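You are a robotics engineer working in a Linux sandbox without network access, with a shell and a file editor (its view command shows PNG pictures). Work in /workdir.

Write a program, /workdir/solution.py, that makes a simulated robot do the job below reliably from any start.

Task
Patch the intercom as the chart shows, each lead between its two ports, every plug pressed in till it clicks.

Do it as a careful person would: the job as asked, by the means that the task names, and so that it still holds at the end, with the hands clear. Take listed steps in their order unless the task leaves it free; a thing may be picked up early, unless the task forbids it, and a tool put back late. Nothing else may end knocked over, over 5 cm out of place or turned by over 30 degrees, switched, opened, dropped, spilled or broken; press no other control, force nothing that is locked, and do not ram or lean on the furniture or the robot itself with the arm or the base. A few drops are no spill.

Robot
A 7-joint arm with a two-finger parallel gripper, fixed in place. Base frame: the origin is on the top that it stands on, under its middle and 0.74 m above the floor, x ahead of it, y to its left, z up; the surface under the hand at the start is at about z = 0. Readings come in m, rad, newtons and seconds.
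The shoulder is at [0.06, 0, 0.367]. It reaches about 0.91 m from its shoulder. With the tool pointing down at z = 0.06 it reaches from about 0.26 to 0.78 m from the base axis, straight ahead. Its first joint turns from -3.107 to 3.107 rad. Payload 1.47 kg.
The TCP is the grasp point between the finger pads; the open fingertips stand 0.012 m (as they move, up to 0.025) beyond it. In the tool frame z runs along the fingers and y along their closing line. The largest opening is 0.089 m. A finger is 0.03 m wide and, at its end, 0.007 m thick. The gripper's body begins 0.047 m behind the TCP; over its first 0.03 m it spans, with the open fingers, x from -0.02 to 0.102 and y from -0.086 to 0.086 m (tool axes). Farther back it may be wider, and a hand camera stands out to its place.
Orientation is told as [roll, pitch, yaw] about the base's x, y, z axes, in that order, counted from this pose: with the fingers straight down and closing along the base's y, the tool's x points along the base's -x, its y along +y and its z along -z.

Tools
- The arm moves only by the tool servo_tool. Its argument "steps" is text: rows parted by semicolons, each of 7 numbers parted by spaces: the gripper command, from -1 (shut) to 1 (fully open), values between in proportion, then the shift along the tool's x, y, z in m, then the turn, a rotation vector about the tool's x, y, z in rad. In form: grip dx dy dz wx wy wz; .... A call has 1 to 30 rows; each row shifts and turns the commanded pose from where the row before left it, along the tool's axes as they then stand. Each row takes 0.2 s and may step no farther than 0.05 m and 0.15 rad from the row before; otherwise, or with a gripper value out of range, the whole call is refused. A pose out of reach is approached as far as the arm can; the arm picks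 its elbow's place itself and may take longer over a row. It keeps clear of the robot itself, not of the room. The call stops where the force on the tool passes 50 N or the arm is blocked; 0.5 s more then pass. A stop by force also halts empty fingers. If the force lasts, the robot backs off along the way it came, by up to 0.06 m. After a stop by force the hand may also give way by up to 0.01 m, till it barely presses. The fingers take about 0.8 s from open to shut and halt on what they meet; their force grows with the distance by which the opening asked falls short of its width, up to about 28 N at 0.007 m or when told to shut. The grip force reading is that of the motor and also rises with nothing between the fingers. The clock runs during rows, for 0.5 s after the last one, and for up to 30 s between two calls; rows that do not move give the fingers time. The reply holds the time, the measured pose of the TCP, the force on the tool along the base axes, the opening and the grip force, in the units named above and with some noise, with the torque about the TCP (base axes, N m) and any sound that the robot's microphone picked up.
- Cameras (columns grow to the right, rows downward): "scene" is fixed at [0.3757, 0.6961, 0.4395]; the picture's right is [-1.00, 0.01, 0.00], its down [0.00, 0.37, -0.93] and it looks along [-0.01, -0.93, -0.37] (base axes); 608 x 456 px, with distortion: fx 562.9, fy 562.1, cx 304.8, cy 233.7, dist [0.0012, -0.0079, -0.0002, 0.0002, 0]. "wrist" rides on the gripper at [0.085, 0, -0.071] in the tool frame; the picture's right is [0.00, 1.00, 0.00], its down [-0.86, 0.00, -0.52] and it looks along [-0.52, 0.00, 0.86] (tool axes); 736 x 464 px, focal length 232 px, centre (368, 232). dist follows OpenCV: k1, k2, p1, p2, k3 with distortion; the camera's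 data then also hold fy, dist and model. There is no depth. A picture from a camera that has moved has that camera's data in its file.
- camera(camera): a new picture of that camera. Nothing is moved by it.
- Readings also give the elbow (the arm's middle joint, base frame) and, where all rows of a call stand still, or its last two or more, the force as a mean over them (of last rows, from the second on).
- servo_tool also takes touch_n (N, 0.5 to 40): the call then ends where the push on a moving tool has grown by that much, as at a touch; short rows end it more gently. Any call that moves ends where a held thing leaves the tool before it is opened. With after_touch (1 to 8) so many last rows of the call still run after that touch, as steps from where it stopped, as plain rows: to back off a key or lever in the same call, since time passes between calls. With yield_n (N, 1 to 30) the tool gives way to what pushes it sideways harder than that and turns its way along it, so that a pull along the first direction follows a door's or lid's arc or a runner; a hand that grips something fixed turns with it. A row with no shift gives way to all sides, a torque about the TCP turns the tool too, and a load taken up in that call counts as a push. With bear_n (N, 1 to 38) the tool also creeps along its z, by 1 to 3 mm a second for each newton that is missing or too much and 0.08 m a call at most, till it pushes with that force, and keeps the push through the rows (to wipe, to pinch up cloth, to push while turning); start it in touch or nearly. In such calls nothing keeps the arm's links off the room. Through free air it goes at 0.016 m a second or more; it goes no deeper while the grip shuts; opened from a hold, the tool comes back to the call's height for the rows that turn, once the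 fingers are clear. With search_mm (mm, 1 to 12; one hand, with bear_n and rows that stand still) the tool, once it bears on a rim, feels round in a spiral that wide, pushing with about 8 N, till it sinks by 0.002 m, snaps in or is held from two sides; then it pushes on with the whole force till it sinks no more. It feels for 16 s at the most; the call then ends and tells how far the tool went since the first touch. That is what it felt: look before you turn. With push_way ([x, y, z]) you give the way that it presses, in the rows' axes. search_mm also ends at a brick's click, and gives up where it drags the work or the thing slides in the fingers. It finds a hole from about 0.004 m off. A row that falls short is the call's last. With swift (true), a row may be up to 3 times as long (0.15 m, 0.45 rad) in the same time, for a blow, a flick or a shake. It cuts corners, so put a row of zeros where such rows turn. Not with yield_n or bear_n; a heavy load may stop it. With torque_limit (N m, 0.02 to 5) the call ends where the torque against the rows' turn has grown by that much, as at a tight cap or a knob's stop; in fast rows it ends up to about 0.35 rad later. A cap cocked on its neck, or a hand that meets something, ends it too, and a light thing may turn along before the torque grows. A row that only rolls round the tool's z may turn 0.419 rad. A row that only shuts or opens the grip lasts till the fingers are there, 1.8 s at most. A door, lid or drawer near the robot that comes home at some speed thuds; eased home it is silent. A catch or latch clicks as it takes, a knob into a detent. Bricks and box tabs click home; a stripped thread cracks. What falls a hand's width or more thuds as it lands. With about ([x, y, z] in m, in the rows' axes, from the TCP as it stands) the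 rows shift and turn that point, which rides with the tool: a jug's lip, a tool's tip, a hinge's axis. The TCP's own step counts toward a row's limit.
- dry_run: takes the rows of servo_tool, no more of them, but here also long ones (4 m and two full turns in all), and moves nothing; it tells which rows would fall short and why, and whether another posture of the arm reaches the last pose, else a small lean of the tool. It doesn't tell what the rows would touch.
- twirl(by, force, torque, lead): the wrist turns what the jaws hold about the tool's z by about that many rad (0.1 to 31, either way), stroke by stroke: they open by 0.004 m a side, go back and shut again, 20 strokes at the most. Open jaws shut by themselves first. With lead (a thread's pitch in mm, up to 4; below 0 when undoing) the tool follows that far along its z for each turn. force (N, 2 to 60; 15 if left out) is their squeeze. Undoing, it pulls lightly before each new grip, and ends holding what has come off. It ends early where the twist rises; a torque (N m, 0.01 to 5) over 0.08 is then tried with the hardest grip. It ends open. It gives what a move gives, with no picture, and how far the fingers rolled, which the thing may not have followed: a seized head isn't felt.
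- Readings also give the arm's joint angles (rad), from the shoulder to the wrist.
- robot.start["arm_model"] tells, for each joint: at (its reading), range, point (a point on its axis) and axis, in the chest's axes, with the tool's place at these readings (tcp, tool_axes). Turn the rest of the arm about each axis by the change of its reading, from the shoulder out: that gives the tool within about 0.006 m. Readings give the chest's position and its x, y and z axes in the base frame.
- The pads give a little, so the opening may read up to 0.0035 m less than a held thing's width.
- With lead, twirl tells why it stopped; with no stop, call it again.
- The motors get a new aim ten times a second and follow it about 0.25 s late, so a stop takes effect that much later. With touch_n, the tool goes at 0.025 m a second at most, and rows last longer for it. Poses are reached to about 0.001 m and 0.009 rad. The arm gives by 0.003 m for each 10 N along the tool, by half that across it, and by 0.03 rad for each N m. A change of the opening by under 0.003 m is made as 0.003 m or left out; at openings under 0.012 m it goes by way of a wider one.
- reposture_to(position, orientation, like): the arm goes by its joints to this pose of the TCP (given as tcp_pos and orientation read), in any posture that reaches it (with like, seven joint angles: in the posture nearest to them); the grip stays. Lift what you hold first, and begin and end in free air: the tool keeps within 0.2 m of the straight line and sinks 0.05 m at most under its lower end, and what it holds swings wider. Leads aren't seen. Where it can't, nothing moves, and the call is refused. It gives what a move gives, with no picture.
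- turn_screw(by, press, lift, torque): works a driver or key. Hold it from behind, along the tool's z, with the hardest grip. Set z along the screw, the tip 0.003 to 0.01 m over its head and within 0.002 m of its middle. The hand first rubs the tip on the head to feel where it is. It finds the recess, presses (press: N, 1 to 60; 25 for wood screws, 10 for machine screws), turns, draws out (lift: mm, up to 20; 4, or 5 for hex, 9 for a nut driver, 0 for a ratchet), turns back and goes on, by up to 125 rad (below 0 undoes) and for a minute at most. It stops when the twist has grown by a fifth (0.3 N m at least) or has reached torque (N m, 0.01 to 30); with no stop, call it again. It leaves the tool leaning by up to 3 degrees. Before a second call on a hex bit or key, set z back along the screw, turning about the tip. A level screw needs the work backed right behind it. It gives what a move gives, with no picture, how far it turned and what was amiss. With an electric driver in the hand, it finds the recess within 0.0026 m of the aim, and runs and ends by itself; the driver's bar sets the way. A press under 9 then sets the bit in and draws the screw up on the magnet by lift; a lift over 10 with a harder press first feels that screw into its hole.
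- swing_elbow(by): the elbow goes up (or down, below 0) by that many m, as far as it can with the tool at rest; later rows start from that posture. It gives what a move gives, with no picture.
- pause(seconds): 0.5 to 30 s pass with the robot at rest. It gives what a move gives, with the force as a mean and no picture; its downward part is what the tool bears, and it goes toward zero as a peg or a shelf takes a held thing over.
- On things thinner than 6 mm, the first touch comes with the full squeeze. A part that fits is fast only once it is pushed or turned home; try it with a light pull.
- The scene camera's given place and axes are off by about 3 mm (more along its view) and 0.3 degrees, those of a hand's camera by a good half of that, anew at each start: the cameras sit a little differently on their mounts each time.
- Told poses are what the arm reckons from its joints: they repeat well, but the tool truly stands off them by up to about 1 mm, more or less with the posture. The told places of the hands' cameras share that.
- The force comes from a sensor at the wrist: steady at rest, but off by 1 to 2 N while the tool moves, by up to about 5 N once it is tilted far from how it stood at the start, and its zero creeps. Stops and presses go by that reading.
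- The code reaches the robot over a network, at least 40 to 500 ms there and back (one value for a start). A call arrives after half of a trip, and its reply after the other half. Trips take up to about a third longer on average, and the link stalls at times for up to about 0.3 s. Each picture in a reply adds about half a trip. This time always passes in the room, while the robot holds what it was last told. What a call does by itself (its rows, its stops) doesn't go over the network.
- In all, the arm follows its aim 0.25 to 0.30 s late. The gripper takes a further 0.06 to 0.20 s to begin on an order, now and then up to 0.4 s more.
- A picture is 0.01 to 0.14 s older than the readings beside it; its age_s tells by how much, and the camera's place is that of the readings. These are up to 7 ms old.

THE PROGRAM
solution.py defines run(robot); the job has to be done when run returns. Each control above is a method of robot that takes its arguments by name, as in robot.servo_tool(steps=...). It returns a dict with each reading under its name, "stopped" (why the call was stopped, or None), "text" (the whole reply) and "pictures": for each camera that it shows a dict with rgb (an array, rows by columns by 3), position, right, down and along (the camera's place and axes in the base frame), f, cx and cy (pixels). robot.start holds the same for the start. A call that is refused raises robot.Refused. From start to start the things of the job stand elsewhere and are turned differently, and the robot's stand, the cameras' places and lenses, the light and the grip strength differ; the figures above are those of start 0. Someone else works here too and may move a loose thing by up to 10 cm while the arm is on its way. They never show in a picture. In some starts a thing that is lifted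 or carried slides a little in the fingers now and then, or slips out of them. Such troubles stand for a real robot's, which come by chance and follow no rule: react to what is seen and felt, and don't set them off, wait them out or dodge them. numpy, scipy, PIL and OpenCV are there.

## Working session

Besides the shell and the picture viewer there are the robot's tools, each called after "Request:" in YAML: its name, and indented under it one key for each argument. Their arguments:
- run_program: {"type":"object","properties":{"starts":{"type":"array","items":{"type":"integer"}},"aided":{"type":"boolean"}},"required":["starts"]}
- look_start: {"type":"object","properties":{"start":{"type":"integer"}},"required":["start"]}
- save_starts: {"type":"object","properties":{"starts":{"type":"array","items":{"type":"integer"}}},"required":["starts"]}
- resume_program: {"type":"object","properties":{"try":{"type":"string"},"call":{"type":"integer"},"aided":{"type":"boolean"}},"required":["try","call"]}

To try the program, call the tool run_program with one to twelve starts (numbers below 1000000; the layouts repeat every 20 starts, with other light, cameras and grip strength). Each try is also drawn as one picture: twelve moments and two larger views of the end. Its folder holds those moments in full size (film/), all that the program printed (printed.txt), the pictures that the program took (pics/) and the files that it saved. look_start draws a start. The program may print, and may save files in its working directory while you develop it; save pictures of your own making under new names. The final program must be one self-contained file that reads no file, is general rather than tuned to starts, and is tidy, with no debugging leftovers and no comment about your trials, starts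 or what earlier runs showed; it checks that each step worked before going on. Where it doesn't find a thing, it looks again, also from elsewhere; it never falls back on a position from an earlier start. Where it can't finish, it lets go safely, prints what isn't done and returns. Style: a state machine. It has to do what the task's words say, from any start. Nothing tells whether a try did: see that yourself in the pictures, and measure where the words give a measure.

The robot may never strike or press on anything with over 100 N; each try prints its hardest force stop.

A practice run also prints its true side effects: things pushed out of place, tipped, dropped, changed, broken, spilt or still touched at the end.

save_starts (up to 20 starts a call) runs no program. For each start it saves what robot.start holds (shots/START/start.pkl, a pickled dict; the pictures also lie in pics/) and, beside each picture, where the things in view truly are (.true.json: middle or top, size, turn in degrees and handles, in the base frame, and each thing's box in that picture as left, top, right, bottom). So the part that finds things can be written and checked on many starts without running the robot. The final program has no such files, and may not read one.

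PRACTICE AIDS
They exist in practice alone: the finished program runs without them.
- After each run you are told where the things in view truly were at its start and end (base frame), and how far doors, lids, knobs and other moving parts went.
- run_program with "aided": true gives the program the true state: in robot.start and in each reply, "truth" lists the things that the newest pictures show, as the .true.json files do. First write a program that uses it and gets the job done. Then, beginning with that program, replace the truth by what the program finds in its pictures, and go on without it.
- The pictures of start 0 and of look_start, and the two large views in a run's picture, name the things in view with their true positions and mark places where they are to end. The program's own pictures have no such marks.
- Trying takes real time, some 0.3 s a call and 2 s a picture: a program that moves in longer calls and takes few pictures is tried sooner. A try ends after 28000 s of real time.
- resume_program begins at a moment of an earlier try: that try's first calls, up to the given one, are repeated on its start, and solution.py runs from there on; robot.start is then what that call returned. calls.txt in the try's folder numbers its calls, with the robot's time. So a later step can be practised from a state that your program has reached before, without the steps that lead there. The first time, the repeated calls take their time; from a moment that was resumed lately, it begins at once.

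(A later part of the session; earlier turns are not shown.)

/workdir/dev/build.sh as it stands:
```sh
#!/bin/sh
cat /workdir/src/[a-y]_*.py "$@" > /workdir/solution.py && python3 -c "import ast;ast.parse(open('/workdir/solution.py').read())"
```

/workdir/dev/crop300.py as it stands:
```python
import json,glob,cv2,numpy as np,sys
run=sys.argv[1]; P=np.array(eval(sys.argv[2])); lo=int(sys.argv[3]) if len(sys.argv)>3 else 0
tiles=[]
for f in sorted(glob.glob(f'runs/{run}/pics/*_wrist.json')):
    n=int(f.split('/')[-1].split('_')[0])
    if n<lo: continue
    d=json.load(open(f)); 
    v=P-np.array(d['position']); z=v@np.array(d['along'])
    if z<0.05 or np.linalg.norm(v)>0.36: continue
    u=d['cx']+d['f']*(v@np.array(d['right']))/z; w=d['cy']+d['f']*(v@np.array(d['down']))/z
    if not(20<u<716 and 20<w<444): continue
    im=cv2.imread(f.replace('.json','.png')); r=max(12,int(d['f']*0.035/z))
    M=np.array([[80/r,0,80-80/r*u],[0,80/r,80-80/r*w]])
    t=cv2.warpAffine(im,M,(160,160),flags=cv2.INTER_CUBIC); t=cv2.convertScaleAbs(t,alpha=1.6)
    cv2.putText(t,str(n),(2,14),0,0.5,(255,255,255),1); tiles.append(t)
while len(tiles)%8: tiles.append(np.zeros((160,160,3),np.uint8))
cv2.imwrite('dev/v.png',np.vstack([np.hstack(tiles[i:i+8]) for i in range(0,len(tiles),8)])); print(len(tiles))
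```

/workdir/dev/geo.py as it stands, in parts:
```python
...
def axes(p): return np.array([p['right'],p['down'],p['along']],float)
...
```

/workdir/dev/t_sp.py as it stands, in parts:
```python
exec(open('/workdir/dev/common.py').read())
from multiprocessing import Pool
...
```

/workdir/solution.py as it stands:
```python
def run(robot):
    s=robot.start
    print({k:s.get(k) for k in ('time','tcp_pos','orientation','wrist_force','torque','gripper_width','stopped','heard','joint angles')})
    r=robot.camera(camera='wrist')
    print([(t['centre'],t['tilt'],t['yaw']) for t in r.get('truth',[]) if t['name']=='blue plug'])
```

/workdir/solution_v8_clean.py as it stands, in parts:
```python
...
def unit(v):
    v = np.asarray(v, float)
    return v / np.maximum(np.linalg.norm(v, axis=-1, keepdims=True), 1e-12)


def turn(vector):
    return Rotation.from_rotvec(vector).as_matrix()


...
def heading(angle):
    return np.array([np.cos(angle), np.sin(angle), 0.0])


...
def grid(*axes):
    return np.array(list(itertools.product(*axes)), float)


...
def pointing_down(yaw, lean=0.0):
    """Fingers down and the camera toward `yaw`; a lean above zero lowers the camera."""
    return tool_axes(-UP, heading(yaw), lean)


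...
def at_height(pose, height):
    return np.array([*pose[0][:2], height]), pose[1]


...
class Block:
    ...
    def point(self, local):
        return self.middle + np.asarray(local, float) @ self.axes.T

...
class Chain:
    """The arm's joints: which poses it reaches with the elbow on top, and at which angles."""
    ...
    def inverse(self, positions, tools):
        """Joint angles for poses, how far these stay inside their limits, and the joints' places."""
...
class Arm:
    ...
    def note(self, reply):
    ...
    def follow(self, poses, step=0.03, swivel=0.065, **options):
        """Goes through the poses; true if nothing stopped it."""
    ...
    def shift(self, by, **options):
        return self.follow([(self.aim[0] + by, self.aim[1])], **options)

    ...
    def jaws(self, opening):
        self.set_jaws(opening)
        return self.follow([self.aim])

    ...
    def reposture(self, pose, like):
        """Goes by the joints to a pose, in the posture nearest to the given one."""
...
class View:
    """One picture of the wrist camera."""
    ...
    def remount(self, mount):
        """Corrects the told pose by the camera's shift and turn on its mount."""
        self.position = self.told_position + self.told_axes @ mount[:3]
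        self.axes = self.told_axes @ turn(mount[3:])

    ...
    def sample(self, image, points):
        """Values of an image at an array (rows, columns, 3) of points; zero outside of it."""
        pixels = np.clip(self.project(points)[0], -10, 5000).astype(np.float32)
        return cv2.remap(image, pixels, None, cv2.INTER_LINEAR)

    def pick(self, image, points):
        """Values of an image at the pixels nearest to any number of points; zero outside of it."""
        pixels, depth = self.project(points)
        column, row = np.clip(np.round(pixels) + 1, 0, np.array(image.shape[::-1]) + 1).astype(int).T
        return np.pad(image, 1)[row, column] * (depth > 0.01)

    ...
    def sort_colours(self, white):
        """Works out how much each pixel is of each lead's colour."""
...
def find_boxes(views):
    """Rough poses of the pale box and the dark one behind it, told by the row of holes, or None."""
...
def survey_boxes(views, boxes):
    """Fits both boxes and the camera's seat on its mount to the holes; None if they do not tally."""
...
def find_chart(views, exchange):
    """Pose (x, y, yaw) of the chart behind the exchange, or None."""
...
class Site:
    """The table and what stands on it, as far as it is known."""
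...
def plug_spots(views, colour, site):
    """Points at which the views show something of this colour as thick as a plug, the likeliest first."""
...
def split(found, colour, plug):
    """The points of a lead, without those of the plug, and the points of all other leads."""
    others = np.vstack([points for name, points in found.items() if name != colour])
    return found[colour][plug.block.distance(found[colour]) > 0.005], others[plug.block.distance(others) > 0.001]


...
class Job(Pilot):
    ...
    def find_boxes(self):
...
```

Request:
resume_program:
  try: "040_start300"
  call: 69
  aided: true

```text
start 300: the program ran to its end; ended at 128 s after 1 calls; force stops 0; side effects: ic blue lead a is still touched; ic blue lead is still touched; picture: runs/042_start300/film.png
truly, at the start (base frame, m): red patch lead middle [0.39, 0.085, 0.003]; red plug middle [0.29, 0.147, 0.007], turned -111.0 degrees; red plug middle [0.275, 0.107, 0.007], turned -111.0 degrees; blue patch lead middle [0.176, -0.455, 0.004]; blue plug middle [0.113, -0.355, 0.007], turned -136.0 degrees; blue plug middle [0.082, -0.387, 0.007], turned -140.0 degrees; yellow patch lead middle [0.501, -0.109, 0.003]; yellow plug middle [0.466, -0.034, 0.007], turned -144.0 degrees; yellow plug middle [0.432, -0.059, 0.007], turned -144.0 degrees; green patch lead middle [0.067, -0.379, 0.003]; green plug middle [0.001, -0.283, 0.007], turned -135.0 degrees; green plug middle [-0.029, -0.312, 0.007], turned -135.0 degrees; orange patch lead middle [0.583, -0.032, 0.003]; orange plug middle [0.556, 0.077, 0.007], turned -165.0 degrees; orange plug middle [0.515, 0.066, 0.007], turned -165.0 degrees; patch chart middle [0.5, -0.3, 0.133], turned -135.0 degrees
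truly, at the end (base frame, m): red patch lead middle [0.39, 0.085, 0.003]; blue patch lead middle [0.132, -0.31, 0.042]; blue plug middle [0.141, -0.211, 0.046], turned 45.0 degrees; blue plug middle [0.036, -0.337, 0.01], turned -158.0 degrees; yellow patch lead middle [0.501, -0.109, 0.003]; yellow plug middle [0.466, -0.034, 0.007], turned -144.0 degrees; yellow plug middle [0.432, -0.059, 0.007], turned -144.0 degrees; green patch lead middle [0.068, -0.379, 0.003]; green plug middle [0.001, -0.283, 0.007], turned -135.0 degrees; green plug middle [-0.029, -0.312, 0.007], turned -135.0 degrees; orange patch lead middle [0.583, -0.032, 0.003]; orange plug middle [0.556, 0.077, 0.007], turned -165.0 degrees; orange plug middle [0.515, 0.066, 0.007], turned -165.0 degrees; patch chart middle [0.5, -0.3, 0.133], turned -135.0 degrees
{'time': 128.2, 'tcp_pos': [0.1442, -0.212, 0.0769], 'orientation': [-0.025, 0.126, -0.785], 'wrist_force': [-1.6, -1.9, 13.0], 'torque': [0.07, 0.14, -0.05], 'gripper_width': 0.016, 'stopped': None, 'heard': None, 'joint angles': [0.552, 0.538, -1.335, 2.897, 1.143, 0.552, 2.03]}
[([0.141, -0.211, 0.046], 4, 45.0), ([0.036, -0.337, 0.01], 90, -158.0)]
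```

Request:
resume_program:
  try: "040_start300"
  call: 73
  aided: true

```text
start 300: the program ran to its end; ended at 134 s after 1 calls; force stops 0; side effects: ic blue lead is still touched; picture: runs/043_start300/film.png
truly, at the start (base frame, m): red patch lead middle [0.39, 0.085, 0.003]; red plug middle [0.29, 0.147, 0.007], turned -111.0 degrees; red plug middle [0.275, 0.107, 0.007], turned -111.0 degrees; blue patch lead middle [0.176, -0.455, 0.004]; blue plug middle [0.113, -0.355, 0.007], turned -136.0 degrees; blue plug middle [0.082, -0.387, 0.007], turned -140.0 degrees; yellow patch lead middle [0.501, -0.109, 0.003]; yellow plug middle [0.466, -0.034, 0.007], turned -144.0 degrees; yellow plug middle [0.432, -0.059, 0.007], turned -144.0 degrees; green patch lead middle [0.067, -0.379, 0.003]; green plug middle [0.001, -0.283, 0.007], turned -135.0 degrees; green plug middle [-0.029, -0.312, 0.007], turned -135.0 degrees; orange patch lead middle [0.583, -0.032, 0.003]; orange plug middle [0.556, 0.077, 0.007], turned -165.0 degrees; orange plug middle [0.515, 0.066, 0.007], turned -165.0 degrees; patch chart middle [0.5, -0.3, 0.133], turned -135.0 degrees
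truly, at the end (base frame, m): red patch lead middle [0.39, 0.085, 0.003]; blue patch lead middle [0.133, -0.313, 0.037]; blue plug middle [0.141, -0.213, 0.042], turned 46.0 degrees; blue plug middle [0.036, -0.337, 0.01], turned -158.0 degrees; yellow patch lead middle [0.501, -0.109, 0.003]; yellow plug middle [0.466, -0.034, 0.007], turned -144.0 degrees; yellow plug middle [0.432, -0.059, 0.007], turned -144.0 degrees; green patch lead middle [0.068, -0.379, 0.003]; green plug middle [0.001, -0.283, 0.007], turned -135.0 degrees; green plug middle [-0.029, -0.312, 0.007], turned -135.0 degrees; orange patch lead middle [0.583, -0.032, 0.003]; orange plug middle [0.556, 0.077, 0.007], turned -165.0 degrees; orange plug middle [0.515, 0.066, 0.007], turned -165.0 degrees; patch chart middle [0.5, -0.3, 0.133], turned -135.0 degrees
{'time': 134.2, 'tcp_pos': [0.147, -0.2148, 0.0722], 'orientation': [-0.028, 0.202, -0.782], 'wrist_force': [0.7, -0.7, 0.1], 'torque': [0.11, 0.03, 0.0], 'gripper_width': 0.0242, 'stopped': None, 'heard': None, 'joint angles': [0.478, 0.607, -1.267, 2.833, 1.066, 0.635, 2.094]}
[([0.141, -0.213, 0.042], 1, 46.0), ([0.036, -0.337, 0.01], 90, -158.0)]
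```

Request:
resume_program:
  try: "040_start300"
  call: 79
  aided: true

```text
start 300: the program ran to its end; ended at 140 s after 1 calls; force stops 0; side effects: ic blue lead a is still touched; ic blue lead is still touched; picture: runs/044_start300/film.png
truly, at the start (base frame, m): red patch lead middle [0.39, 0.085, 0.003]; red plug middle [0.29, 0.147, 0.007], turned -111.0 degrees; red plug middle [0.275, 0.107, 0.007], turned -111.0 degrees; blue patch lead middle [0.176, -0.455, 0.004]; blue plug middle [0.113, -0.355, 0.007], turned -136.0 degrees; blue plug middle [0.082, -0.387, 0.007], turned -140.0 degrees; yellow patch lead middle [0.501, -0.109, 0.003]; yellow plug middle [0.466, -0.034, 0.007], turned -144.0 degrees; yellow plug middle [0.432, -0.059, 0.007], turned -144.0 degrees; green patch lead middle [0.067, -0.379, 0.003]; green plug middle [0.001, -0.283, 0.007], turned -135.0 degrees; green plug middle [-0.029, -0.312, 0.007], turned -135.0 degrees; orange patch lead middle [0.583, -0.032, 0.003]; orange plug middle [0.556, 0.077, 0.007], turned -165.0 degrees; orange plug middle [0.515, 0.066, 0.007], turned -165.0 degrees; patch chart middle [0.5, -0.3, 0.133], turned -135.0 degrees
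truly, at the end (base frame, m): red patch lead middle [0.39, 0.085, 0.003]; blue patch lead middle [0.131, -0.311, 0.039]; blue plug middle [0.141, -0.212, 0.044], turned 45.0 degrees; blue plug middle [0.036, -0.337, 0.01], turned -158.0 degrees; yellow patch lead middle [0.501, -0.109, 0.003]; yellow plug middle [0.466, -0.034, 0.007], turned -144.0 degrees; yellow plug middle [0.432, -0.059, 0.007], turned -144.0 degrees; green patch lead middle [0.068, -0.379, 0.003]; green plug middle [0.001, -0.283, 0.007], turned -135.0 degrees; green plug middle [-0.029, -0.312, 0.007], turned -135.0 degrees; orange patch lead middle [0.583, -0.032, 0.003]; orange plug middle [0.556, 0.077, 0.007], turned -165.0 degrees; orange plug middle [0.515, 0.066, 0.007], turned -165.0 degrees; patch chart middle [0.5, -0.3, 0.133], turned -135.0 degrees
{'time': 139.8, 'tcp_pos': [0.1476, -0.213, 0.0762], 'orientation': [-0.016, 0.204, -0.78], 'wrist_force': [0.2, -0.9, -0.7], 'torque': [0.12, 0.04, -0.01], 'gripper_width': 0.0242, 'stopped': None, 'heard': None, 'joint angles': [0.506, 0.597, -1.307, 2.84, 1.04, 0.653, 2.107]}
[([0.141, -0.212, 0.044], 2, 45.0), ([0.036, -0.337, 0.01], 90, -158.0)]
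```

Request:
resume_program:
  try: "040_start300"
  call: 87
  aided: true

```text
start 300: the program ran to its end; ended at 148 s after 1 calls; force stops 0; side effects: ic blue lead a is still touched; ic blue lead is still touched; picture: runs/045_start300/film.png
truly, at the start (base frame, m): red patch lead middle [0.39, 0.085, 0.003]; red plug middle [0.29, 0.147, 0.007], turned -111.0 degrees; red plug middle [0.275, 0.107, 0.007], turned -111.0 degrees; blue patch lead middle [0.176, -0.455, 0.004]; blue plug middle [0.113, -0.355, 0.007], turned -136.0 degrees; blue plug middle [0.082, -0.387, 0.007], turned -140.0 degrees; yellow patch lead middle [0.501, -0.109, 0.003]; yellow plug middle [0.466, -0.034, 0.007], turned -144.0 degrees; yellow plug middle [0.432, -0.059, 0.007], turned -144.0 degrees; green patch lead middle [0.067, -0.379, 0.003]; green plug middle [0.001, -0.283, 0.007], turned -135.0 degrees; green plug middle [-0.029, -0.312, 0.007], turned -135.0 degrees; orange patch lead middle [0.583, -0.032, 0.003]; orange plug middle [0.556, 0.077, 0.007], turned -165.0 degrees; orange plug middle [0.515, 0.066, 0.007], turned -165.0 degrees; patch chart middle [0.5, -0.3, 0.133], turned -135.0 degrees
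truly, at the end (base frame, m): red patch lead middle [0.39, 0.085, 0.003]; blue patch lead middle [0.129, -0.309, 0.041]; blue plug middle [0.14, -0.211, 0.045], turned 46.0 degrees; blue plug middle [0.036, -0.337, 0.01], turned -158.0 degrees; yellow patch lead middle [0.501, -0.109, 0.003]; yellow plug middle [0.466, -0.034, 0.007], turned -144.0 degrees; yellow plug middle [0.432, -0.059, 0.007], turned -144.0 degrees; green patch lead middle [0.068, -0.379, 0.003]; green plug middle [0.001, -0.283, 0.007], turned -135.0 degrees; green plug middle [-0.029, -0.312, 0.007], turned -135.0 degrees; orange patch lead middle [0.583, -0.032, 0.003]; orange plug middle [0.556, 0.077, 0.007], turned -165.0 degrees; orange plug middle [0.515, 0.066, 0.007], turned -165.0 degrees; patch chart middle [0.5, -0.3, 0.133], turned -135.0 degrees
{'time': 147.9, 'tcp_pos': [0.1448, -0.2055, 0.0758], 'orientation': [0.007, 0.26, -0.775], 'wrist_force': [-0.2, -1.2, 0.3], 'torque': [0.07, 0.01, -0.01], 'gripper_width': 0.0304, 'stopped': None, 'heard': None, 'joint angles': [0.485, 0.614, -1.304, 2.82, 0.983, 0.716, 2.133]}
[([0.14, -0.211, 0.045], 3, 46.0), ([0.036, -0.337, 0.01], 90, -158.0)]
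```

```bash
cd /workdir && sh dev/build.sh && cp solution.py dev/cur.py && cat > dev/restate.py <<'E'
import sys,json,glob,pickle,cv2,numpy as np
sys.path.insert(0,'/workdir/dev'); from cur import *
run,out,state=sys.argv[1:4]; extra=eval(sys.argv[4]) if len(sys.argv)>4 else {}
fs=sorted(glob.glob(f'/workdir/runs/{run}/pics/*_wrist.json'))
a=np.radians(31.2); CAM=np.array([[0,1,0],[-np.cos(a),0,-np.sin(a)],[-np.sin(a),0,np.cos(a)]]).T
def load(f,op):
    d=json.load(open(f)); d['rgb']=cv2.imread(f.replace('.json','.png'))[...,::-1]
    R=np.array([d[k] for k in('right','down','along')]).T@CAM.T
    return View(d,np.array(d['position'])-R@[.085,0,-.071],R,op)
fs=[f for f in fs if not f.endswith('000_wrist.json')]
print([f.split('/')[-1][:3] for f in fs[:10]])
sv=[load(f,.089) for f in fs[:4]]; boxes=find_boxes(sv)
lid = boxes[0].point(grid([0.012, 0.02], np.linspace(-0.12, 0.12, 20), [0.015]))
white = np.median(np.vstack([view.sample(view.rgb, lid[None])[0][view.pick(view.clear, lid) > 0] for view in sv]), 0)
mv=[load(f,.03) for f in fs[4:8]]; boxes,mount=survey_boxes(mv,boxes)
for v in sv+mv: v.remount(mount); v.sort_colours(white)
chart=find_chart(sv+mv,boxes[1]); print([b.pose for b in boxes],chart,mount)
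wiring={(0,0):'yellow',(0,1):'orange',(0,2):'red',(0,3):'green',(0,4):'blue',(1,0):'red',(1,1):'blue',(1,2):'yellow',(1,3):'green',(1,4):'orange'}
seated={k:c for k,c in wiring.items() if c not in extra.get('without',())}
site=Site(None); site.boxes,site.chart=boxes,chart
last={c:plug_spots(sv+mv,c,site)[:1] for c in COLOURS}
d=dict(mount=mount,white=white,wiring=wiring,one_way=set(),unplugged=collections.Counter(),last_seen=last,attempts=collections.Counter(),colour=extra.get('colour'),port=extra.get('port'),seating_axes=None,state=state,jaw=extra.get('jaw',2*.03/.089-1),site=([b.pose for b in boxes],chart,seated),grip=None)
pickle.dump(d,open(out,'wb')); print(last)
E
python dev/restate.py 040_start300 dev/s300.st INSPECT; python dev/restate.py 040_start302 dev/s302.st RELEASE "dict(without=('orange',),colour='red',port=(0,2),jaw=-1)"; awk '{print $1,$2,$4}' runs/040_start302/calls.txt | sed -n 581,625p | awk '{printf "%s:%s:%s ", $1,$2,substr($3,1,3)} END {print ""}'; python dev/crop300.py 040_start302 "[0.282,-0.07,0.042]" 620; cp runs/040_start302/pics/636_wrist.png dev/w.png
```

```text
['002', '005', '007', '009', '015', '018', '021', '023', '026', '028']
[array([ 0.21176466, -0.14194857, -0.77993546]), array([ 0.31124514, -0.24064996, -0.780999  ])] [ 0.43432511 -0.23174796 -0.77578784] [-0.00069043  0.00121298  0.00290935  0.0013792   0.00046415 -0.00346448]
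{'red': [array([0.27446621, 0.10846063, 0.01      ])], 'orange': [array([0.55772639, 0.07360343, 0.007     ])], 'yellow': [array([ 0.46950567, -0.03956438,  0.007     ])], 'green': [array([ 0.00967472, -0.28786826,  0.01      ])], 'blue': [array([ 0.11777923, -0.36226482,  0.007     ])]}
['006', '008', '011', '013', '018', '021', '023', '026', '028', '031']
[array([ 0.28271189, -0.07093098, -0.77995108]), array([ 0.38220591, -0.16943641, -0.78006549])] [ 0.39256048 -0.31723004 -0.75219801] [-0.00062557  0.00023537 -0.00019249 -0.00255483  0.00695855 -0.00514563]
{'red': [array([0.42292691, 0.21369589, 0.007     ])], 'orange': [array([0.62989988, 0.16470424, 0.007     ])], 'yellow': [array([0.29149274, 0.07636948, 0.007     ])], 'green': [array([ 0.06816041, -0.37319383,  0.007     ])], 'blue': [array([ 0.10789942, -0.21564954,  0.007     ])]}
581:1141.7:cam 582:1144.2:ser 583:1146.5:ser 584:1147.6:ser 585:1149.1:ser 586:1150.4:ser 587:1152.1:ser 588:1161.9:ser 589:1163.0:ser 590:1164.4:ser 591:1165.3:ser 592:1167.0:ser 593:1167.9:ser 594:1169.0:ser 595:1170.7:ser 596:1171.6:ser 597:1172.9:ser 598:1174.5:ser 599:1175.9:ser 600:1176.8:ser 601:1178.0:ser 602:1179.2:ser 603:1180.5:ser 604:1181.4:ser 605:1182.3:ser 606:1183.5:ser 607:1184.6:ser 608:1185.5:ser 609:1186.4:ser 610:1187.8:ser 611:1189.2:ser 612:1190.1:ser 613:1191.0:ser 614:1192.5:ser 615:1193.7:ser 616:1194.6:ser 617:1195.5:ser 618:1198.9:ser 619:1202.3:ser 620:1203.3:ser 621:1204.2:ser 622:1206.3:ser 623:1207.2:ser 624:1209.4:ser 625:1210.3:ser 
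8
```

View /workdir/dev/w.png

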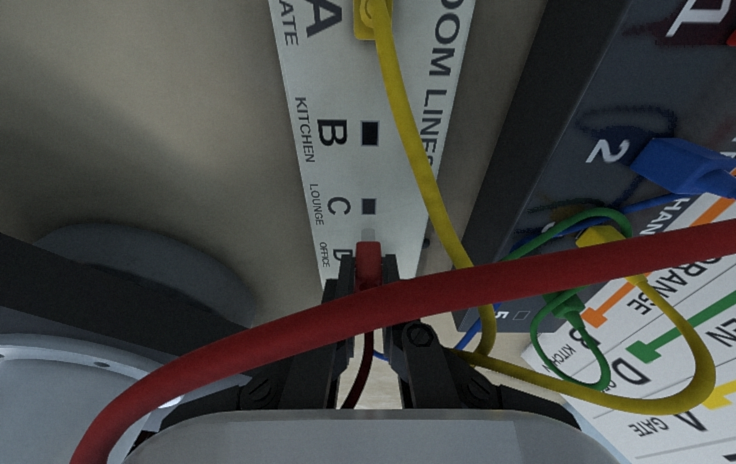

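```bash
cd /workdir && python dev/restate.py 040_start302 dev/s302c.st CHOOSE "dict(without=('orange',),colour='red',port=(0,2))" >/dev/null; cat > solution.py <<'E'
def run(robot):
    s=robot.start
    print(s['text'][:900])
    for k in range(2):
        r=robot.servo_tool(steps='-0.326 0 0 -0.003 0 0 0'); print(r['text'][:500])
        r=robot.servo_tool(steps='; '.join(['-0.326 0 0 -0.005 0 0 0']*20),touch_n=3); print(r['text'][:700])
    robot.camera(camera='wrist'); robot.camera(camera='scene')
E
```

```text
(no output)
```

Request:
resume_program:
  try: "040_start302"
  call: 620
  aided: true

```text
start 302: the program ran to its end; ended at 1216 s after 6 calls; force stops 0; side effects: none; picture: runs/046_start302/film.png
truly, at the start (base frame, m): red patch lead middle [0.513, 0.145, 0.003]; red plug middle [0.419, 0.215, 0.007], turned -116.0 degrees; red plug middle [0.401, 0.178, 0.007], turned -116.0 degrees; blue patch lead middle [0.104, -0.325, 0.003]; blue plug middle [0.108, -0.208, 0.007], turned -171.0 degrees; blue plug middle [0.066, -0.214, 0.007], turned -171.0 degrees; yellow patch lead middle [0.413, 0.08, 0.003]; yellow plug middle [0.303, 0.12, 0.007], turned -100.0 degrees; yellow plug middle [0.296, 0.079, 0.007], turned -100.0 degrees; green patch lead middle [0.115, -0.473, 0.003]; green plug middle [0.064, -0.367, 0.007], turned -144.0 degrees; green plug middle [0.03, -0.392, 0.007], turned -144.0 degrees; orange patch lead middle [0.717, 0.098, 0.003]; orange plug middle [0.622, 0.166, 0.007], turned -116.0 degrees; orange plug middle [0.605, 0.131, 0.007], turned -118.0 degrees; patch chart middle [0.46, -0.382, 0.133], turned -134.0 degrees
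truly, at the end (base frame, m): red patch lead middle [0.315, -0.08, 0.124]; red plug middle [0.451, -0.1, 0.072], turned -135.0 degrees; red plug middle [0.241, -0.026, 0.018], turned 178.0 degrees; blue patch lead middle [0.348, -0.145, 0.086]; blue plug middle [0.212, -0.142, 0.043], turned -134.0 degrees; blue plug middle [0.417, -0.135, 0.067], turned -135.0 degrees; yellow patch lead middle [0.287, -0.07, 0.051]; yellow plug middle [0.348, -0.095, 0.008], turned 168.0 degrees; yellow plug middle [0.353, 0.0, 0.042], turned 45.0 degrees; green patch lead middle [0.33, -0.163, 0.084]; green plug middle [0.247, -0.107, 0.043], turned -135.0 degrees; green plug middle [0.346, -0.206, 0.068], turned -135.0 degrees; orange patch lead middle [0.717, 0.098, 0.003]; orange plug middle [0.622, 0.166, 0.007], turned -116.0 degrees; orange plug middle [0.605, 0.131, 0.007], turned -118.0 degrees
time: 1204.2
tcp_pos: [0.3098, -0.0461, 0.2367]
orientation: [0.005, 0.084, -2.358]
wrist_force: [-0.7, 0.0, 0.0]
torque: [0.0, -0.11, 0.03]
gripper_width: 0.0301
finger_force: 0.1
joint angles: [-0.332, -0.73, 0.11, 2.934, 0.183, 0.895, -1.143]
elbow: [-0.086, 0.0558, 0.62]
joints allow a turn about the tool's z of: [0.175, -2.967]
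chest position: [-0.0001, -0.0001, 0.3669]
chest axes: [[1.0, 0.0, 0.0], [0.0, 1.0, 0.0], [0.0, 0.0, 1.0]]
time: 1205.1
tcp_pos: [0.3098, -0.0462, 0.2397]
orientation: [0.005, 0.084, -2.358]
wrist_force: [-0.7, 0.1, 0.0]
torque: [-0.01, -0.09, 0.03]
gripper_width: 0.0301
finger_force: 0.0
joint angles: [-0.332, -0.737, 0.108, 2.927, 0.182, 0.908, -1.141]
elbow: [-0.0879, 0.0569, 0.6191]
joints allow a turn about the tool's z of: [0.175, -2.967]
chest position: [-0.0001, -0.0001, 0.3669]
chest axes: [[1.0, 0.0, 0.0], [0.0, 1.0, 0.0], [0.0, 0.0, 1.0]]
time: 1209.8
tcp_pos: [0.3033, -0.0519, 0.3395]
orientation: [0.005, 0.084, -2.358]
wrist_force: [-0.7, 0.1, -0.1]
torque: [-0.01, -0.11, 0.03]
gripper_width: 0.0301
finger_force: 0.1
joint angles: [-0.346, -0.869, 0.058, 2.702, 0.122, 1.269, -1.126]
elbow: [-0.118, 0.067, 0.596]
joints allow a turn about the tool's z of: [0.0, -3.316]
chest position: [-0.0001, -0.0001, 0.3669]
chest axes: [[1.0, 0.0, 0.0], [0.0, 1.0, 0.0], [0.0, 0.0, 1.0]]
time: 1210.7
tcp_pos: [0.3034, -0.0519, 0.3428]
orientation: [0.005, 0.084, -2.358]
wrist_force: [-0.6, 0.0, 0.0]
torque: [-0.01, -0.09, 0.03]
gripper_width: 0.0301
finger_force: 0.0
joint angles: [-0.346, -0.871, 0.056, 2.693, 0.12, 1.276, -1.126]
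elbow: [-0.118, 0.067, 0.596]
joints allow a turn about the tool's z of: [0.0, -3.316]
chest position: [-0.0001, -0.0001, 0.3669]
chest axes: [[1.0, 0.0, 0.0], [0.0, 1.0, 0.0], [0.0, 0.0, 1.0]]
time: 1215.5
tcp_pos: [0.2966, -0.0574, 0.4418]
orientation: [0.005, 0.084, -2.358]
wrist_force: [-0.6, 0.1, 0.0]
torque: [-0.01, -0.09, 0.03]
gripper_width: 0.0301
finger_force: 0.0
joint angles: [-0.34, -0.846, 0.017, 2.396, 0.086, 1.55, -1.112]
elbow: [-0.1142, 0.062, 0.601]
joints allow a turn about the tool's z of: [0.0, -3.84]
chest position: [-0.0001, -0.0001, 0.3669]
chest axes: [[1.0, 0.0, 0.0], [0.0, 1.0, 0.0], [0.0, 0.0, 1.0]]
```

```bash
cd /workdir && cat > dev/pnp302.py <<'E'
import sys,pickle,json,numpy as np,cv2
sys.path.insert(0,'/workdir/dev'); from cur import *
np.set_printoptions(precision=3,suppress=True)
P=np.array([[.354,0,.042],[.282,-.07,.043],[.212,-.142,.043],[.417,-.135,.067],[.381,-.172,.069],[.346,-.206,.068]])
px=np.array([[319,129],[317,262],[317,345],[556,220],[528,298],[494,334]],float)*736/634
K=np.array([[232,0,368],[0,232,232],[0,0,1.]])
ok,r,t=cv2.solvePnP(P,px,K,None,flags=cv2.SOLVEPNP_SQPNP)
Rc=cv2.Rodrigues(r)[0].T; pc=-Rc@t[:,0]
a=np.radians(31.2); CAM=np.array([[0,1,0],[-np.cos(a),0,-np.sin(a)],[-np.sin(a),0,np.cos(a)]]).T
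R=Rc@CAM.T; tcp=pc-R@[.085,0,-.071]
print('tcp',tcp,'z axis',R[:,2],'x axis',R[:,0],'reproj',(cv2.projectPoints(P,r,t,K,None)[0][:,0]-px).round(0).tolist())
import glob
st=pickle.load(open(sorted(glob.glob('shots/*/start.pkl'))[2],'rb')); ch=Chain(st); print(ch.limits.T, ch.foot)
for dz in (0,.01,.03,.06,.1,.14):
    an,room,_=ch.inverse((tcp+dz*UP)[None],R[None]); print(dz,an[0],room)
for f in ('630','636'):
    d=json.load(open(f'runs/040_start302/pics/{f}_wrist.json')); R=np.array([d[k] for k in('right','down','along')]).T@CAM.T; p=np.array(d['position'])-R@[.085,0,-.071]; print(f,p,R[:,2],R[:,0],ch.inverse(p[None],R[None])[:2])
E
python dev/pnp302.py; grep -h -o "stopped[^;]*\|row [0-9]* [a-z ]*" runs/038_*/log.txt | sed 's/[0-9]\+/N/g' | sort | uniq -c | sort -rn | head; grep -h -o "stopped in row.*" runs/0[23]*/log.txt | sed 's/[0-9.]\+/N/g' | cut -c1-130| sort | uniq -c | sort -rn | head -20
```

```text
tcp [ 0.306 -0.046  0.086] z axis [ 0.105  0.09  -0.99 ] x axis [0.694 0.707 0.138] reproj [[0.0, -1.0], [-1.0, 2.0], [-0.0, -1.0], [1.0, 5.0], [-4.0, -7.0], [3.0, 3.0]]
[[-3.054 -2.025 -3.054 -0.052 -3.054 -1.658 -3.054]
 [ 3.054  2.059  3.054  3.159  3.054  3.107  3.054]] [0.06 0.   0.  ]
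0 [-0.008  0.01   0.     2.979  1.081  0.103 -1.876] [0.053]
0.01 [-0.056 -0.067  0.     3.022  0.844  0.129 -1.684] [0.079]
0.03 [-0.149 -0.213  0.     3.069  0.497  0.221 -1.424] [0.09]
0.06 [-0.216 -0.406  0.     3.079  0.288  0.4   -1.271] [0.08]
0.1 [-0.252 -0.612  0.     3.051  0.193  0.631 -1.197] [0.108]
0.14 [-0.268 -0.753  0.     2.992  0.156  0.831 -1.163] [-0.003]
630 [ 0.282 -0.072  0.109] [-0.107 -0.111 -0.988] [ 0.691  0.706 -0.155] (array([[-0.274, -0.174,  0.   ,  3.006, -0.354,  0.406, -0.738]]), array([0.153]))
636 [ 0.281 -0.072  0.111] [-0.106 -0.101 -0.989] [ 0.694  0.705 -0.147] (array([[-0.278, -0.187,  0.   ,  3.009, -0.321,  0.414, -0.77 ]]), array([0.15]))
   1307 stopped in row N: the force on the tool changed by as much as was asked
     44 stopped in row N: it sank and bears again, or is held from two sides
      4 stopped in row N: the force on the tool passed its limit at N N (the readings are from after the stop)
      3 stopped in row N: the held thing left the tool
   2935 stopped in row N: the force on the tool changed by as much as was asked; the commanded pose now lies on the ro 
    268 stopped in row N: the force on the tool changed by as much as was asked; the commanded pose now lies on the r 
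    126 stopped in row N: it sank and bears again, or is held from two sides; the commanded pose is now the measured o 
     13 stopped in row N: it sank and bears again, or is held from two sides; the commanded pose is now the measured o snap
      8 stopped in row N: the held thing left the tool; the commanded pose is now the measured one 
      6 stopped in row N: the force on the tool passed its limit at N N (the readings are from after the stop); the c 
      5 stopped in row N: the force on the tool changed by as much as was asked; the commanded pose now lies on the ro pop
      3 stopped in row N: the force on the tool passed its limit at N N (the readings are from after the stop); the c snap
      1 stopped in row N: the held thing left the tool; the commanded pose is now the measured one thud
      1 stopped in row N: the force on the tool passed its limit at N N (the readings are from after the stop); the  
      1 stopped in row N: the force on the tool passed its limit at N N (the readings are from after the stop); the 
      1 stopped in row N: the force on the tool changed by as much as was asked; the commanded pose now lies on the ro thud
      1 stopped in row N: the force on the tool changed by as much as was asked; the commanded pose now lies on the r pop
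```

```bash
cd /workdir && python -c "
import cv2,numpy as np
a=[cv2.imread(f'runs/040_start302/film/{n}.png')[0:330,250:590] for n in ('09_1206s','11_1659s')]
cv2.imwrite('dev/v.png',cv2.convertScaleAbs(cv2.resize(np.hstack(a),None,fx=2,fy=2,interpolation=cv2.INTER_CUBIC),alpha=1.3))"
```

```text
(no output)
```

View /workdir/dev/v.png

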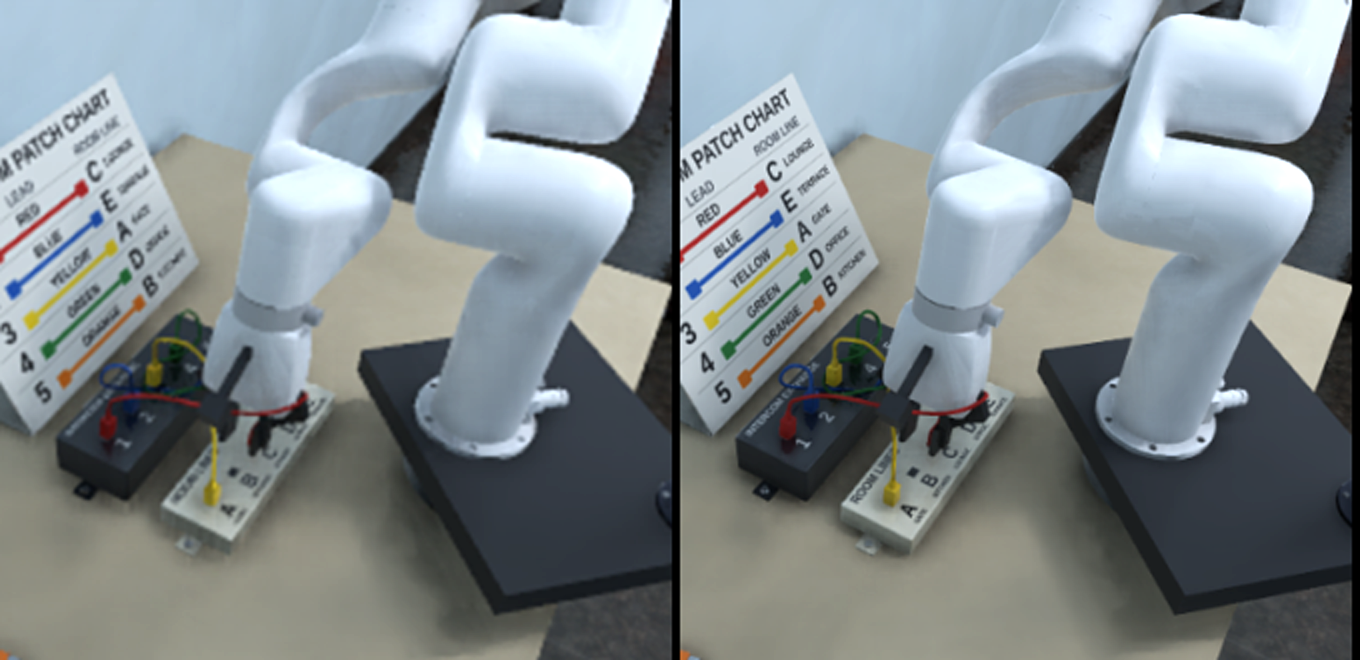

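```bash
cd /workdir && cat > dev/exp_block.py <<'E'


np.set_printoptions(precision=2,suppress=True,linewidth=200)
def run(robot):
    arm=Arm(robot); ch=arm.chain; arm.jaws(0.03); shown=0
    R0=pointing_down(np.pi/4,0.15); p0=np.array([0.282,-0.071,0.075]); print(R0[:,2])
    def home():
        top=(p0+0.12*UP,R0); an=ch.inverse(top[0][None],R0[None])[0][0]
        ok=arm.reposture((p0+[0.05,-0.03,0.25],R0),an) and arm.reposture(top,an); arm.follow([(p0,R0)])
        return ok
    arm.follow([at_height(arm.aim,0.35)])
    for name,seq in (('a',[(-2.36,.6)]),('b',[(-2.36,1)]),('c',[(-2.36,1),(-2.36,.6)]),('d',[(-3.1,.6),(-2.36,.6)]),('e',[(-1.5,1),(-2.36,.6)]),('f',[(2.8,1),(-2.36,.6)]),('g',[(2.8,1)]),('h',[(2.0,.6),(-2.36,.6)])):
        ok=home()
        for ang,scale in seq:
            side=heading(ang); pose=p0+0.008*UP-0.06*scale*side, turn(0.45*scale*np.cross(UP,side))@R0
            r=arm.follow([pose],step=0.005,touch_n=3)
        j=arm.angles.copy(); p=arm.position.copy(); zz=arm.axes[:,2]
        up=arm.follow([at_height(arm.aim,0.225)],step=0.005,touch_n=3)
        print(name,ok,r,p.round(3),zz,j,'up',up,arm.position.round(3),arm.angles)
        if not up and shown<2: shown+=1; print(arm.reply['stopped'],'|',arm.reply['text'][:300].replace('\n','; '),'...',arm.reply['text'][-300:].replace('\n','; '))
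E
sh dev/build.sh dev/exp_block.py
```

```text
(no output)
```

Request:
run_program:
  starts: [305]
  aided: true

```text
start 305: the program ran to its end; ended at 136 s after 47 calls; force stops 0; side effects: none; picture: runs/047_start305/film.png
truly, at the start (base frame, m): red patch lead middle [0.284, 0.393, 0.003]; red plug middle [0.209, 0.482, 0.007], turned -130.0 degrees; red plug middle [0.183, 0.45, 0.007], turned -130.0 degrees; blue patch lead middle [0.399, -0.081, 0.003]; blue plug middle [0.289, -0.042, 0.007], turned -99.0 degrees; blue plug middle [0.282, -0.083, 0.007], turned -99.0 degrees; yellow patch lead middle [0.275, 0.31, 0.005]; yellow plug middle [0.177, 0.348, 0.007], turned -122.0 degrees; yellow plug middle [0.155, 0.312, 0.007], turned -122.0 degrees; green patch lead middle [0.455, -0.162, 0.003]; green plug middle [0.341, -0.127, 0.007], turned -88.0 degrees; green plug middle [0.342, -0.169, 0.007], turned -88.0 degrees; orange patch lead middle [0.247, 0.579, 0.003]; orange plug middle [0.13, 0.577, 0.007], turned -79.0 degrees; orange plug middle [0.138, 0.536, 0.007], turned -79.0 degrees
truly, at the end (base frame, m): red patch lead middle [0.284, 0.393, 0.003]; red plug middle [0.209, 0.482, 0.007], turned -130.0 degrees; red plug middle [0.183, 0.45, 0.007], turned -130.0 degrees; blue patch lead middle [0.399, -0.081, 0.003]; blue plug middle [0.289, -0.042, 0.007], turned -99.0 degrees; blue plug middle [0.282, -0.083, 0.007], turned -99.0 degrees; yellow patch lead middle [0.275, 0.31, 0.005]; yellow plug middle [0.177, 0.348, 0.007], turned -122.0 degrees; yellow plug middle [0.155, 0.312, 0.007], turned -122.0 degrees; green patch lead middle [0.455, -0.162, 0.003]; green plug middle [0.341, -0.127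, 0.007], turned -88.0 degrees; green plug middle [0.342, -0.169, 0.007], turned -88.0 degrees; orange patch lead middle [0.247, 0.579, 0.003]; orange plug middle [0.138, 0.536, 0.007], turned -79.0 degrees; patch chart middle [0.6, 0.06, 0.133], turned -92.0 degrees
[-0.11 -0.11 -0.99]
a True True [ 0.31 -0.05  0.08] [ 0.09  0.08 -0.99] [-0.38  0.03  0.36  2.98  0.98  0.09 -1.78] up True [ 0.31 -0.05  0.23] [-0.38 -0.74  0.15  2.97  0.27  0.85 -1.23]
b True True [ 0.32 -0.03  0.08] [ 0.21  0.21 -0.96] [-0.58  0.08  0.55  2.87  1.64  0.17 -2.43] up True [ 0.32 -0.03  0.23] [-0.4  -0.74  0.15  3.01  0.52  0.79 -1.42]
c True True [ 0.31 -0.05  0.08] [ 0.08  0.09 -0.99] [-0.56  0.04  0.54  2.98  0.96  0.09 -1.76] up True [ 0.31 -0.04  0.23] [-0.4  -0.73  0.17  2.97  0.29  0.86 -1.24]
d True True [ 0.31 -0.05  0.08] [ 0.08  0.09 -0.99] [ 0.38  0.37 -0.94  2.72 -1.93 -0.44  0.67] up True [ 0.31 -0.05  0.23] [ 1.49  0.39 -2.04  2.54 -2.51 -0.86  1.34]
e True True [ 0.31 -0.04  0.08] [ 0.09  0.09 -0.99] [-0.26  0.02  0.24  2.98  0.99  0.1  -1.79] up True [ 0.31 -0.04  0.23] [-0.39 -0.74  0.16  2.97  0.29  0.86 -1.24]
f True True [ 0.31 -0.05  0.08] [ 0.09  0.08 -0.99] [-0.05  0.28 -0.47  2.65 -2.25 -0.31  0.99] up True [ 0.31 -0.05  0.23] [ 0.18 -0.14 -0.46  2.49 -3.08 -0.72  2.03]
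g True True [ 0.34 -0.09  0.08] [ 0.31 -0.25 -0.92] [-0.45  0.14  0.07  2.76 -2.43  0.19  1.28] up True [ 0.34 -0.09  0.23] [-0.07 -0.76 -0.29  3.08 -0.73  0.52 -0.48]
h True True [ 0.31 -0.04  0.08] [ 0.09  0.09 -0.99] [-1.93  0.45  1.26  2.92 -1.35  0.31 -0.15] up False [ 0.31 -0.04  0.11] [-2.24  0.95  1.52  2.94 -1.45  0.83 -0.16]
None | time: 135.5; tcp_pos: [0.3067, -0.0453, 0.1078]; orientation: [-0.002, 0.124, -2.355]; wrist_force: [0.4, 0.2, 0.4]; torque: [-0.03, 0.06, -0.01]; gripper_width: 0.0295; finger_force: 0.0; joint angles: [-2.244, 0.949, 1.52, 2.936, -1.447, 0.833, -0.161]; elbow: [-0.0489, -0.2201, 0.5351]; out of reach, appr ... 5351]; out of reach, approached as far as the arm can: row 6 (row 6: the arm would meet the robot's body; short by 0.004 m and 0.0 rad); joints allow a turn about the tool's z of: [0.175, -2.793]; chest position: [-0.0001, -0.0002, 0.3668]; chest axes: [[1.0, 0.0, 0.0], [0.0, 1.0, 0.0], [0.0, 0.0, 1.0]]
```

```bash
cd /workdir && cat > dev/exp_block.py <<'E'


np.set_printoptions(precision=2,suppress=True,linewidth=200)
def run(robot):
    arm=Arm(robot); ch=arm.chain; arm.jaws(0.03); shown=0
    R0=pointing_down(np.pi/4,0.15); p0=np.array([0.282,-0.071,0.075])
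    def home():
        top=(p0+0.12*UP,R0); an=ch.inverse(top[0][None],R0[None])[0][0]
        ok=arm.reposture((p0+[0.05,-0.03,0.25],R0),an) and arm.reposture(top,an); arm.follow([(p0,R0)])
        return ok
    arm.follow([at_height(arm.aim,0.35)])
    for name,seq in (('h',[(2.0,.6),(-2.36,.6)]),('i',[(1.6,.6),(-2.36,.6)]),('j',[(2.0,1),(-2.36,.6)]),('k',[(2.0,.6),(-2.36,1)]),('l',[(2.3,.6),(-2.36,.6)]),('m',[(2.0,.6),(-2.8,.6)]),('n',[(2.0,.6),(-2.36,.6),(-1,.6)])):
        ok=home()
        for ang,scale in seq:
            side=heading(ang); pose=p0+0.008*UP-0.06*scale*side, turn(0.45*scale*np.cross(UP,side))@R0
            r=arm.follow([pose],step=0.005,touch_n=3)
        up=arm.follow([at_height(arm.aim,0.225)],step=0.005,touch_n=3)
        print(name,ok,r,'up',up,arm.position.round(3).tolist(),arm.angles)
        for k in range(4):
            if up: break
            p=arm.position.copy()
            if k%2==0:
                try: arm.note(robot.swing_elbow(by=0.2))
                except robot.Refused as e: print('refused',e)
                arm.aim=arm.position,arm.axes
                print('   elbow',(1000*(arm.position-p)).round(1),arm.angles,arm.reply['elbow'],arm.reply['stopped'],arm.reply['text'][-400:].replace('\n','; ') if not shown else ''); shown=1
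            else:
                r=arm.shift(0.03*unit((p-ch.foot)*[1,1,0]),step=0.005,touch_n=3); print('   out',r,(1000*(arm.position-p)).round(1))
            p=arm.position.copy(); arm.shift(0.003*UP); print('   3mm',(1000*(arm.position-p)).round(1))
            up=arm.follow([at_height(arm.aim,0.225)],step=0.005,touch_n=3); print('   up',up,arm.position.round(3).tolist(),arm.angles)
E
sh dev/build.sh dev/exp_block.py
```

```text
(no output)
```

Request:
run_program:
  starts: [305]
  aided: true

```text
start 305: the program ran to its end; ended at 172 s after 69 calls; force stops 0; side effects: none; picture: runs/048_start305/film.png
truly, at the start (base frame, m): red patch lead middle [0.284, 0.393, 0.003]; red plug middle [0.209, 0.482, 0.007], turned -130.0 degrees; red plug middle [0.183, 0.45, 0.007], turned -130.0 degrees; blue patch lead middle [0.399, -0.081, 0.003]; blue plug middle [0.289, -0.042, 0.007], turned -99.0 degrees; blue plug middle [0.282, -0.083, 0.007], turned -99.0 degrees; yellow patch lead middle [0.275, 0.31, 0.005]; yellow plug middle [0.177, 0.348, 0.007], turned -122.0 degrees; yellow plug middle [0.155, 0.312, 0.007], turned -122.0 degrees; green patch lead middle [0.455, -0.162, 0.003]; green plug middle [0.341, -0.127, 0.007], turned -88.0 degrees; green plug middle [0.342, -0.169, 0.007], turned -88.0 degrees; orange patch lead middle [0.247, 0.579, 0.003]; orange plug middle [0.13, 0.577, 0.007], turned -79.0 degrees; orange plug middle [0.138, 0.536, 0.007], turned -79.0 degrees
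truly, at the end (base frame, m): red patch lead middle [0.284, 0.393, 0.003]; red plug middle [0.209, 0.482, 0.007], turned -130.0 degrees; red plug middle [0.183, 0.45, 0.007], turned -130.0 degrees; blue patch lead middle [0.399, -0.081, 0.003]; blue plug middle [0.289, -0.042, 0.007], turned -99.0 degrees; blue plug middle [0.282, -0.083, 0.007], turned -99.0 degrees; yellow patch lead middle [0.275, 0.31, 0.005]; yellow plug middle [0.177, 0.348, 0.007], turned -122.0 degrees; yellow plug middle [0.155, 0.312, 0.007], turned -122.0 degrees; green patch lead middle [0.455, -0.162, 0.003]; green plug middle [0.341, -0.127, 0.007], turned -88.0 degrees; green plug middle [0.342, -0.169, 0.007], turned -88.0 degrees; orange patch lead middle [0.247, 0.579, 0.003]; orange plug middle [0.138, 0.536, 0.007], turned -79.0 degrees; patch chart middle [0.6, 0.06, 0.133], turned -92.0 degrees
h True True up False [0.307, -0.045, 0.107] [-2.24  0.95  1.52  2.94 -1.46  0.84 -0.15]
   elbow [ 0.1 -0.2  0. ] [-2.24  0.95  1.52  2.94 -1.46  0.84 -0.15] [-0.0491, -0.2209, 0.5341] None .1074]; orientation: [0.003, 0.122, -2.358]; wrist_force: [0.1, 0.0, 0.3]; torque: [0.0, 0.02, -0.01]; gripper_width: 0.0295; finger_force: 0.1; joint angles: [-2.244, 0.955, 1.518, 2.937, -1.461, 0.836, -0.147]; elbow: [-0.0491, -0.2209, 0.5341]; out of reach, approached as far as the arm can: row 1; chest position: [-0.0001, -0.0002, 0.3668]; chest axes: [[1.0, 0.0, 0.0], [0.0, 1.0, 0.0], [0.0, 0.0, 1.0]]
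   3mm [0.  0.1 0. ]
   up False [0.307, -0.045, 0.107] [-2.24  0.95  1.52  2.94 -1.46  0.84 -0.15]
   out True [30.3 -5.6  0.1]
   3mm [-0.1  0.1  3.6]
   up True [0.336, -0.051, 0.224] [-2.33  1.13  2.04  2.82 -0.97  1.18 -0.28]
i True True up True [0.307, -0.046, 0.226] [-0.41 -0.73  0.18  2.97  0.3   0.87 -1.25]
j True True up False [0.307, -0.046, 0.113] [-2.26  1.15  1.53  2.93 -1.49  1.03 -0.15]
   elbow [0.1 0.  1.1] [-2.26  1.15  1.54  2.93 -1.49  1.03 -0.15] [-0.071, -0.24, 0.4862] None 
   3mm [ 0.  -0.1  0. ]
   up False [0.308, -0.046, 0.114] [-2.26  1.15  1.54  2.93 -1.49  1.03 -0.15]
   out True [29.2 -5.8 -0.5]
   3mm [-0.2  0.3  3.1]
   up True [0.337, -0.051, 0.226] [-2.25  1.25  2.    2.79 -1.03  1.29 -0.23]
k True True up False [0.324, -0.029, 0.103] [-2.19  0.81  1.34  2.93 -1.52  0.49 -0.19]
   elbow [-0.1 -0.2 -0.1] [-2.19  0.81  1.34  2.93 -1.52  0.49 -0.19] [-0.0271, -0.2101, 0.5592] None 
   3mm [0. 0. 0.]
   up False [0.324, -0.029, 0.103] [-2.19  0.81  1.34  2.93 -1.52  0.49 -0.19]
   out True [29.8 -2.3  0.7]
   3mm [ 0.1 -0.8  2.2]
   up True [0.354, -0.032, 0.225] [-2.41  1.1   1.99  2.87 -0.93  0.94 -0.38]
l True True up False [0.308, -0.045, 0.109] [-2.25  1.02  1.52  2.94 -1.48  0.89 -0.15]
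   elbow [-0.1  0.2  0. ] [-2.25  1.02  1.52  2.94 -1.48  0.89 -0.15] [-0.057, -0.228, 0.5189] None 
   3mm [0. 0. 0.]
   up False [0.308, -0.045, 0.109] [-2.25  1.02  1.52  2.94 -1.48  0.89 -0.15]
   out True [29.6 -5.7 -0.1]
   3mm [-0.1  0.1  2.3]
   up True [0.337, -0.051, 0.225] [-2.31  1.17  2.02  2.81 -0.99  1.2  -0.27]
m True True up True [0.317, -0.059, 0.224] [ 0.07 -0.79 -0.4   3.01 -0.38  0.76 -0.75]
n True True up True [0.262, -0.04, 0.225] [-2.42  0.95  2.17  2.79 -0.6   1.36 -0.46]
```

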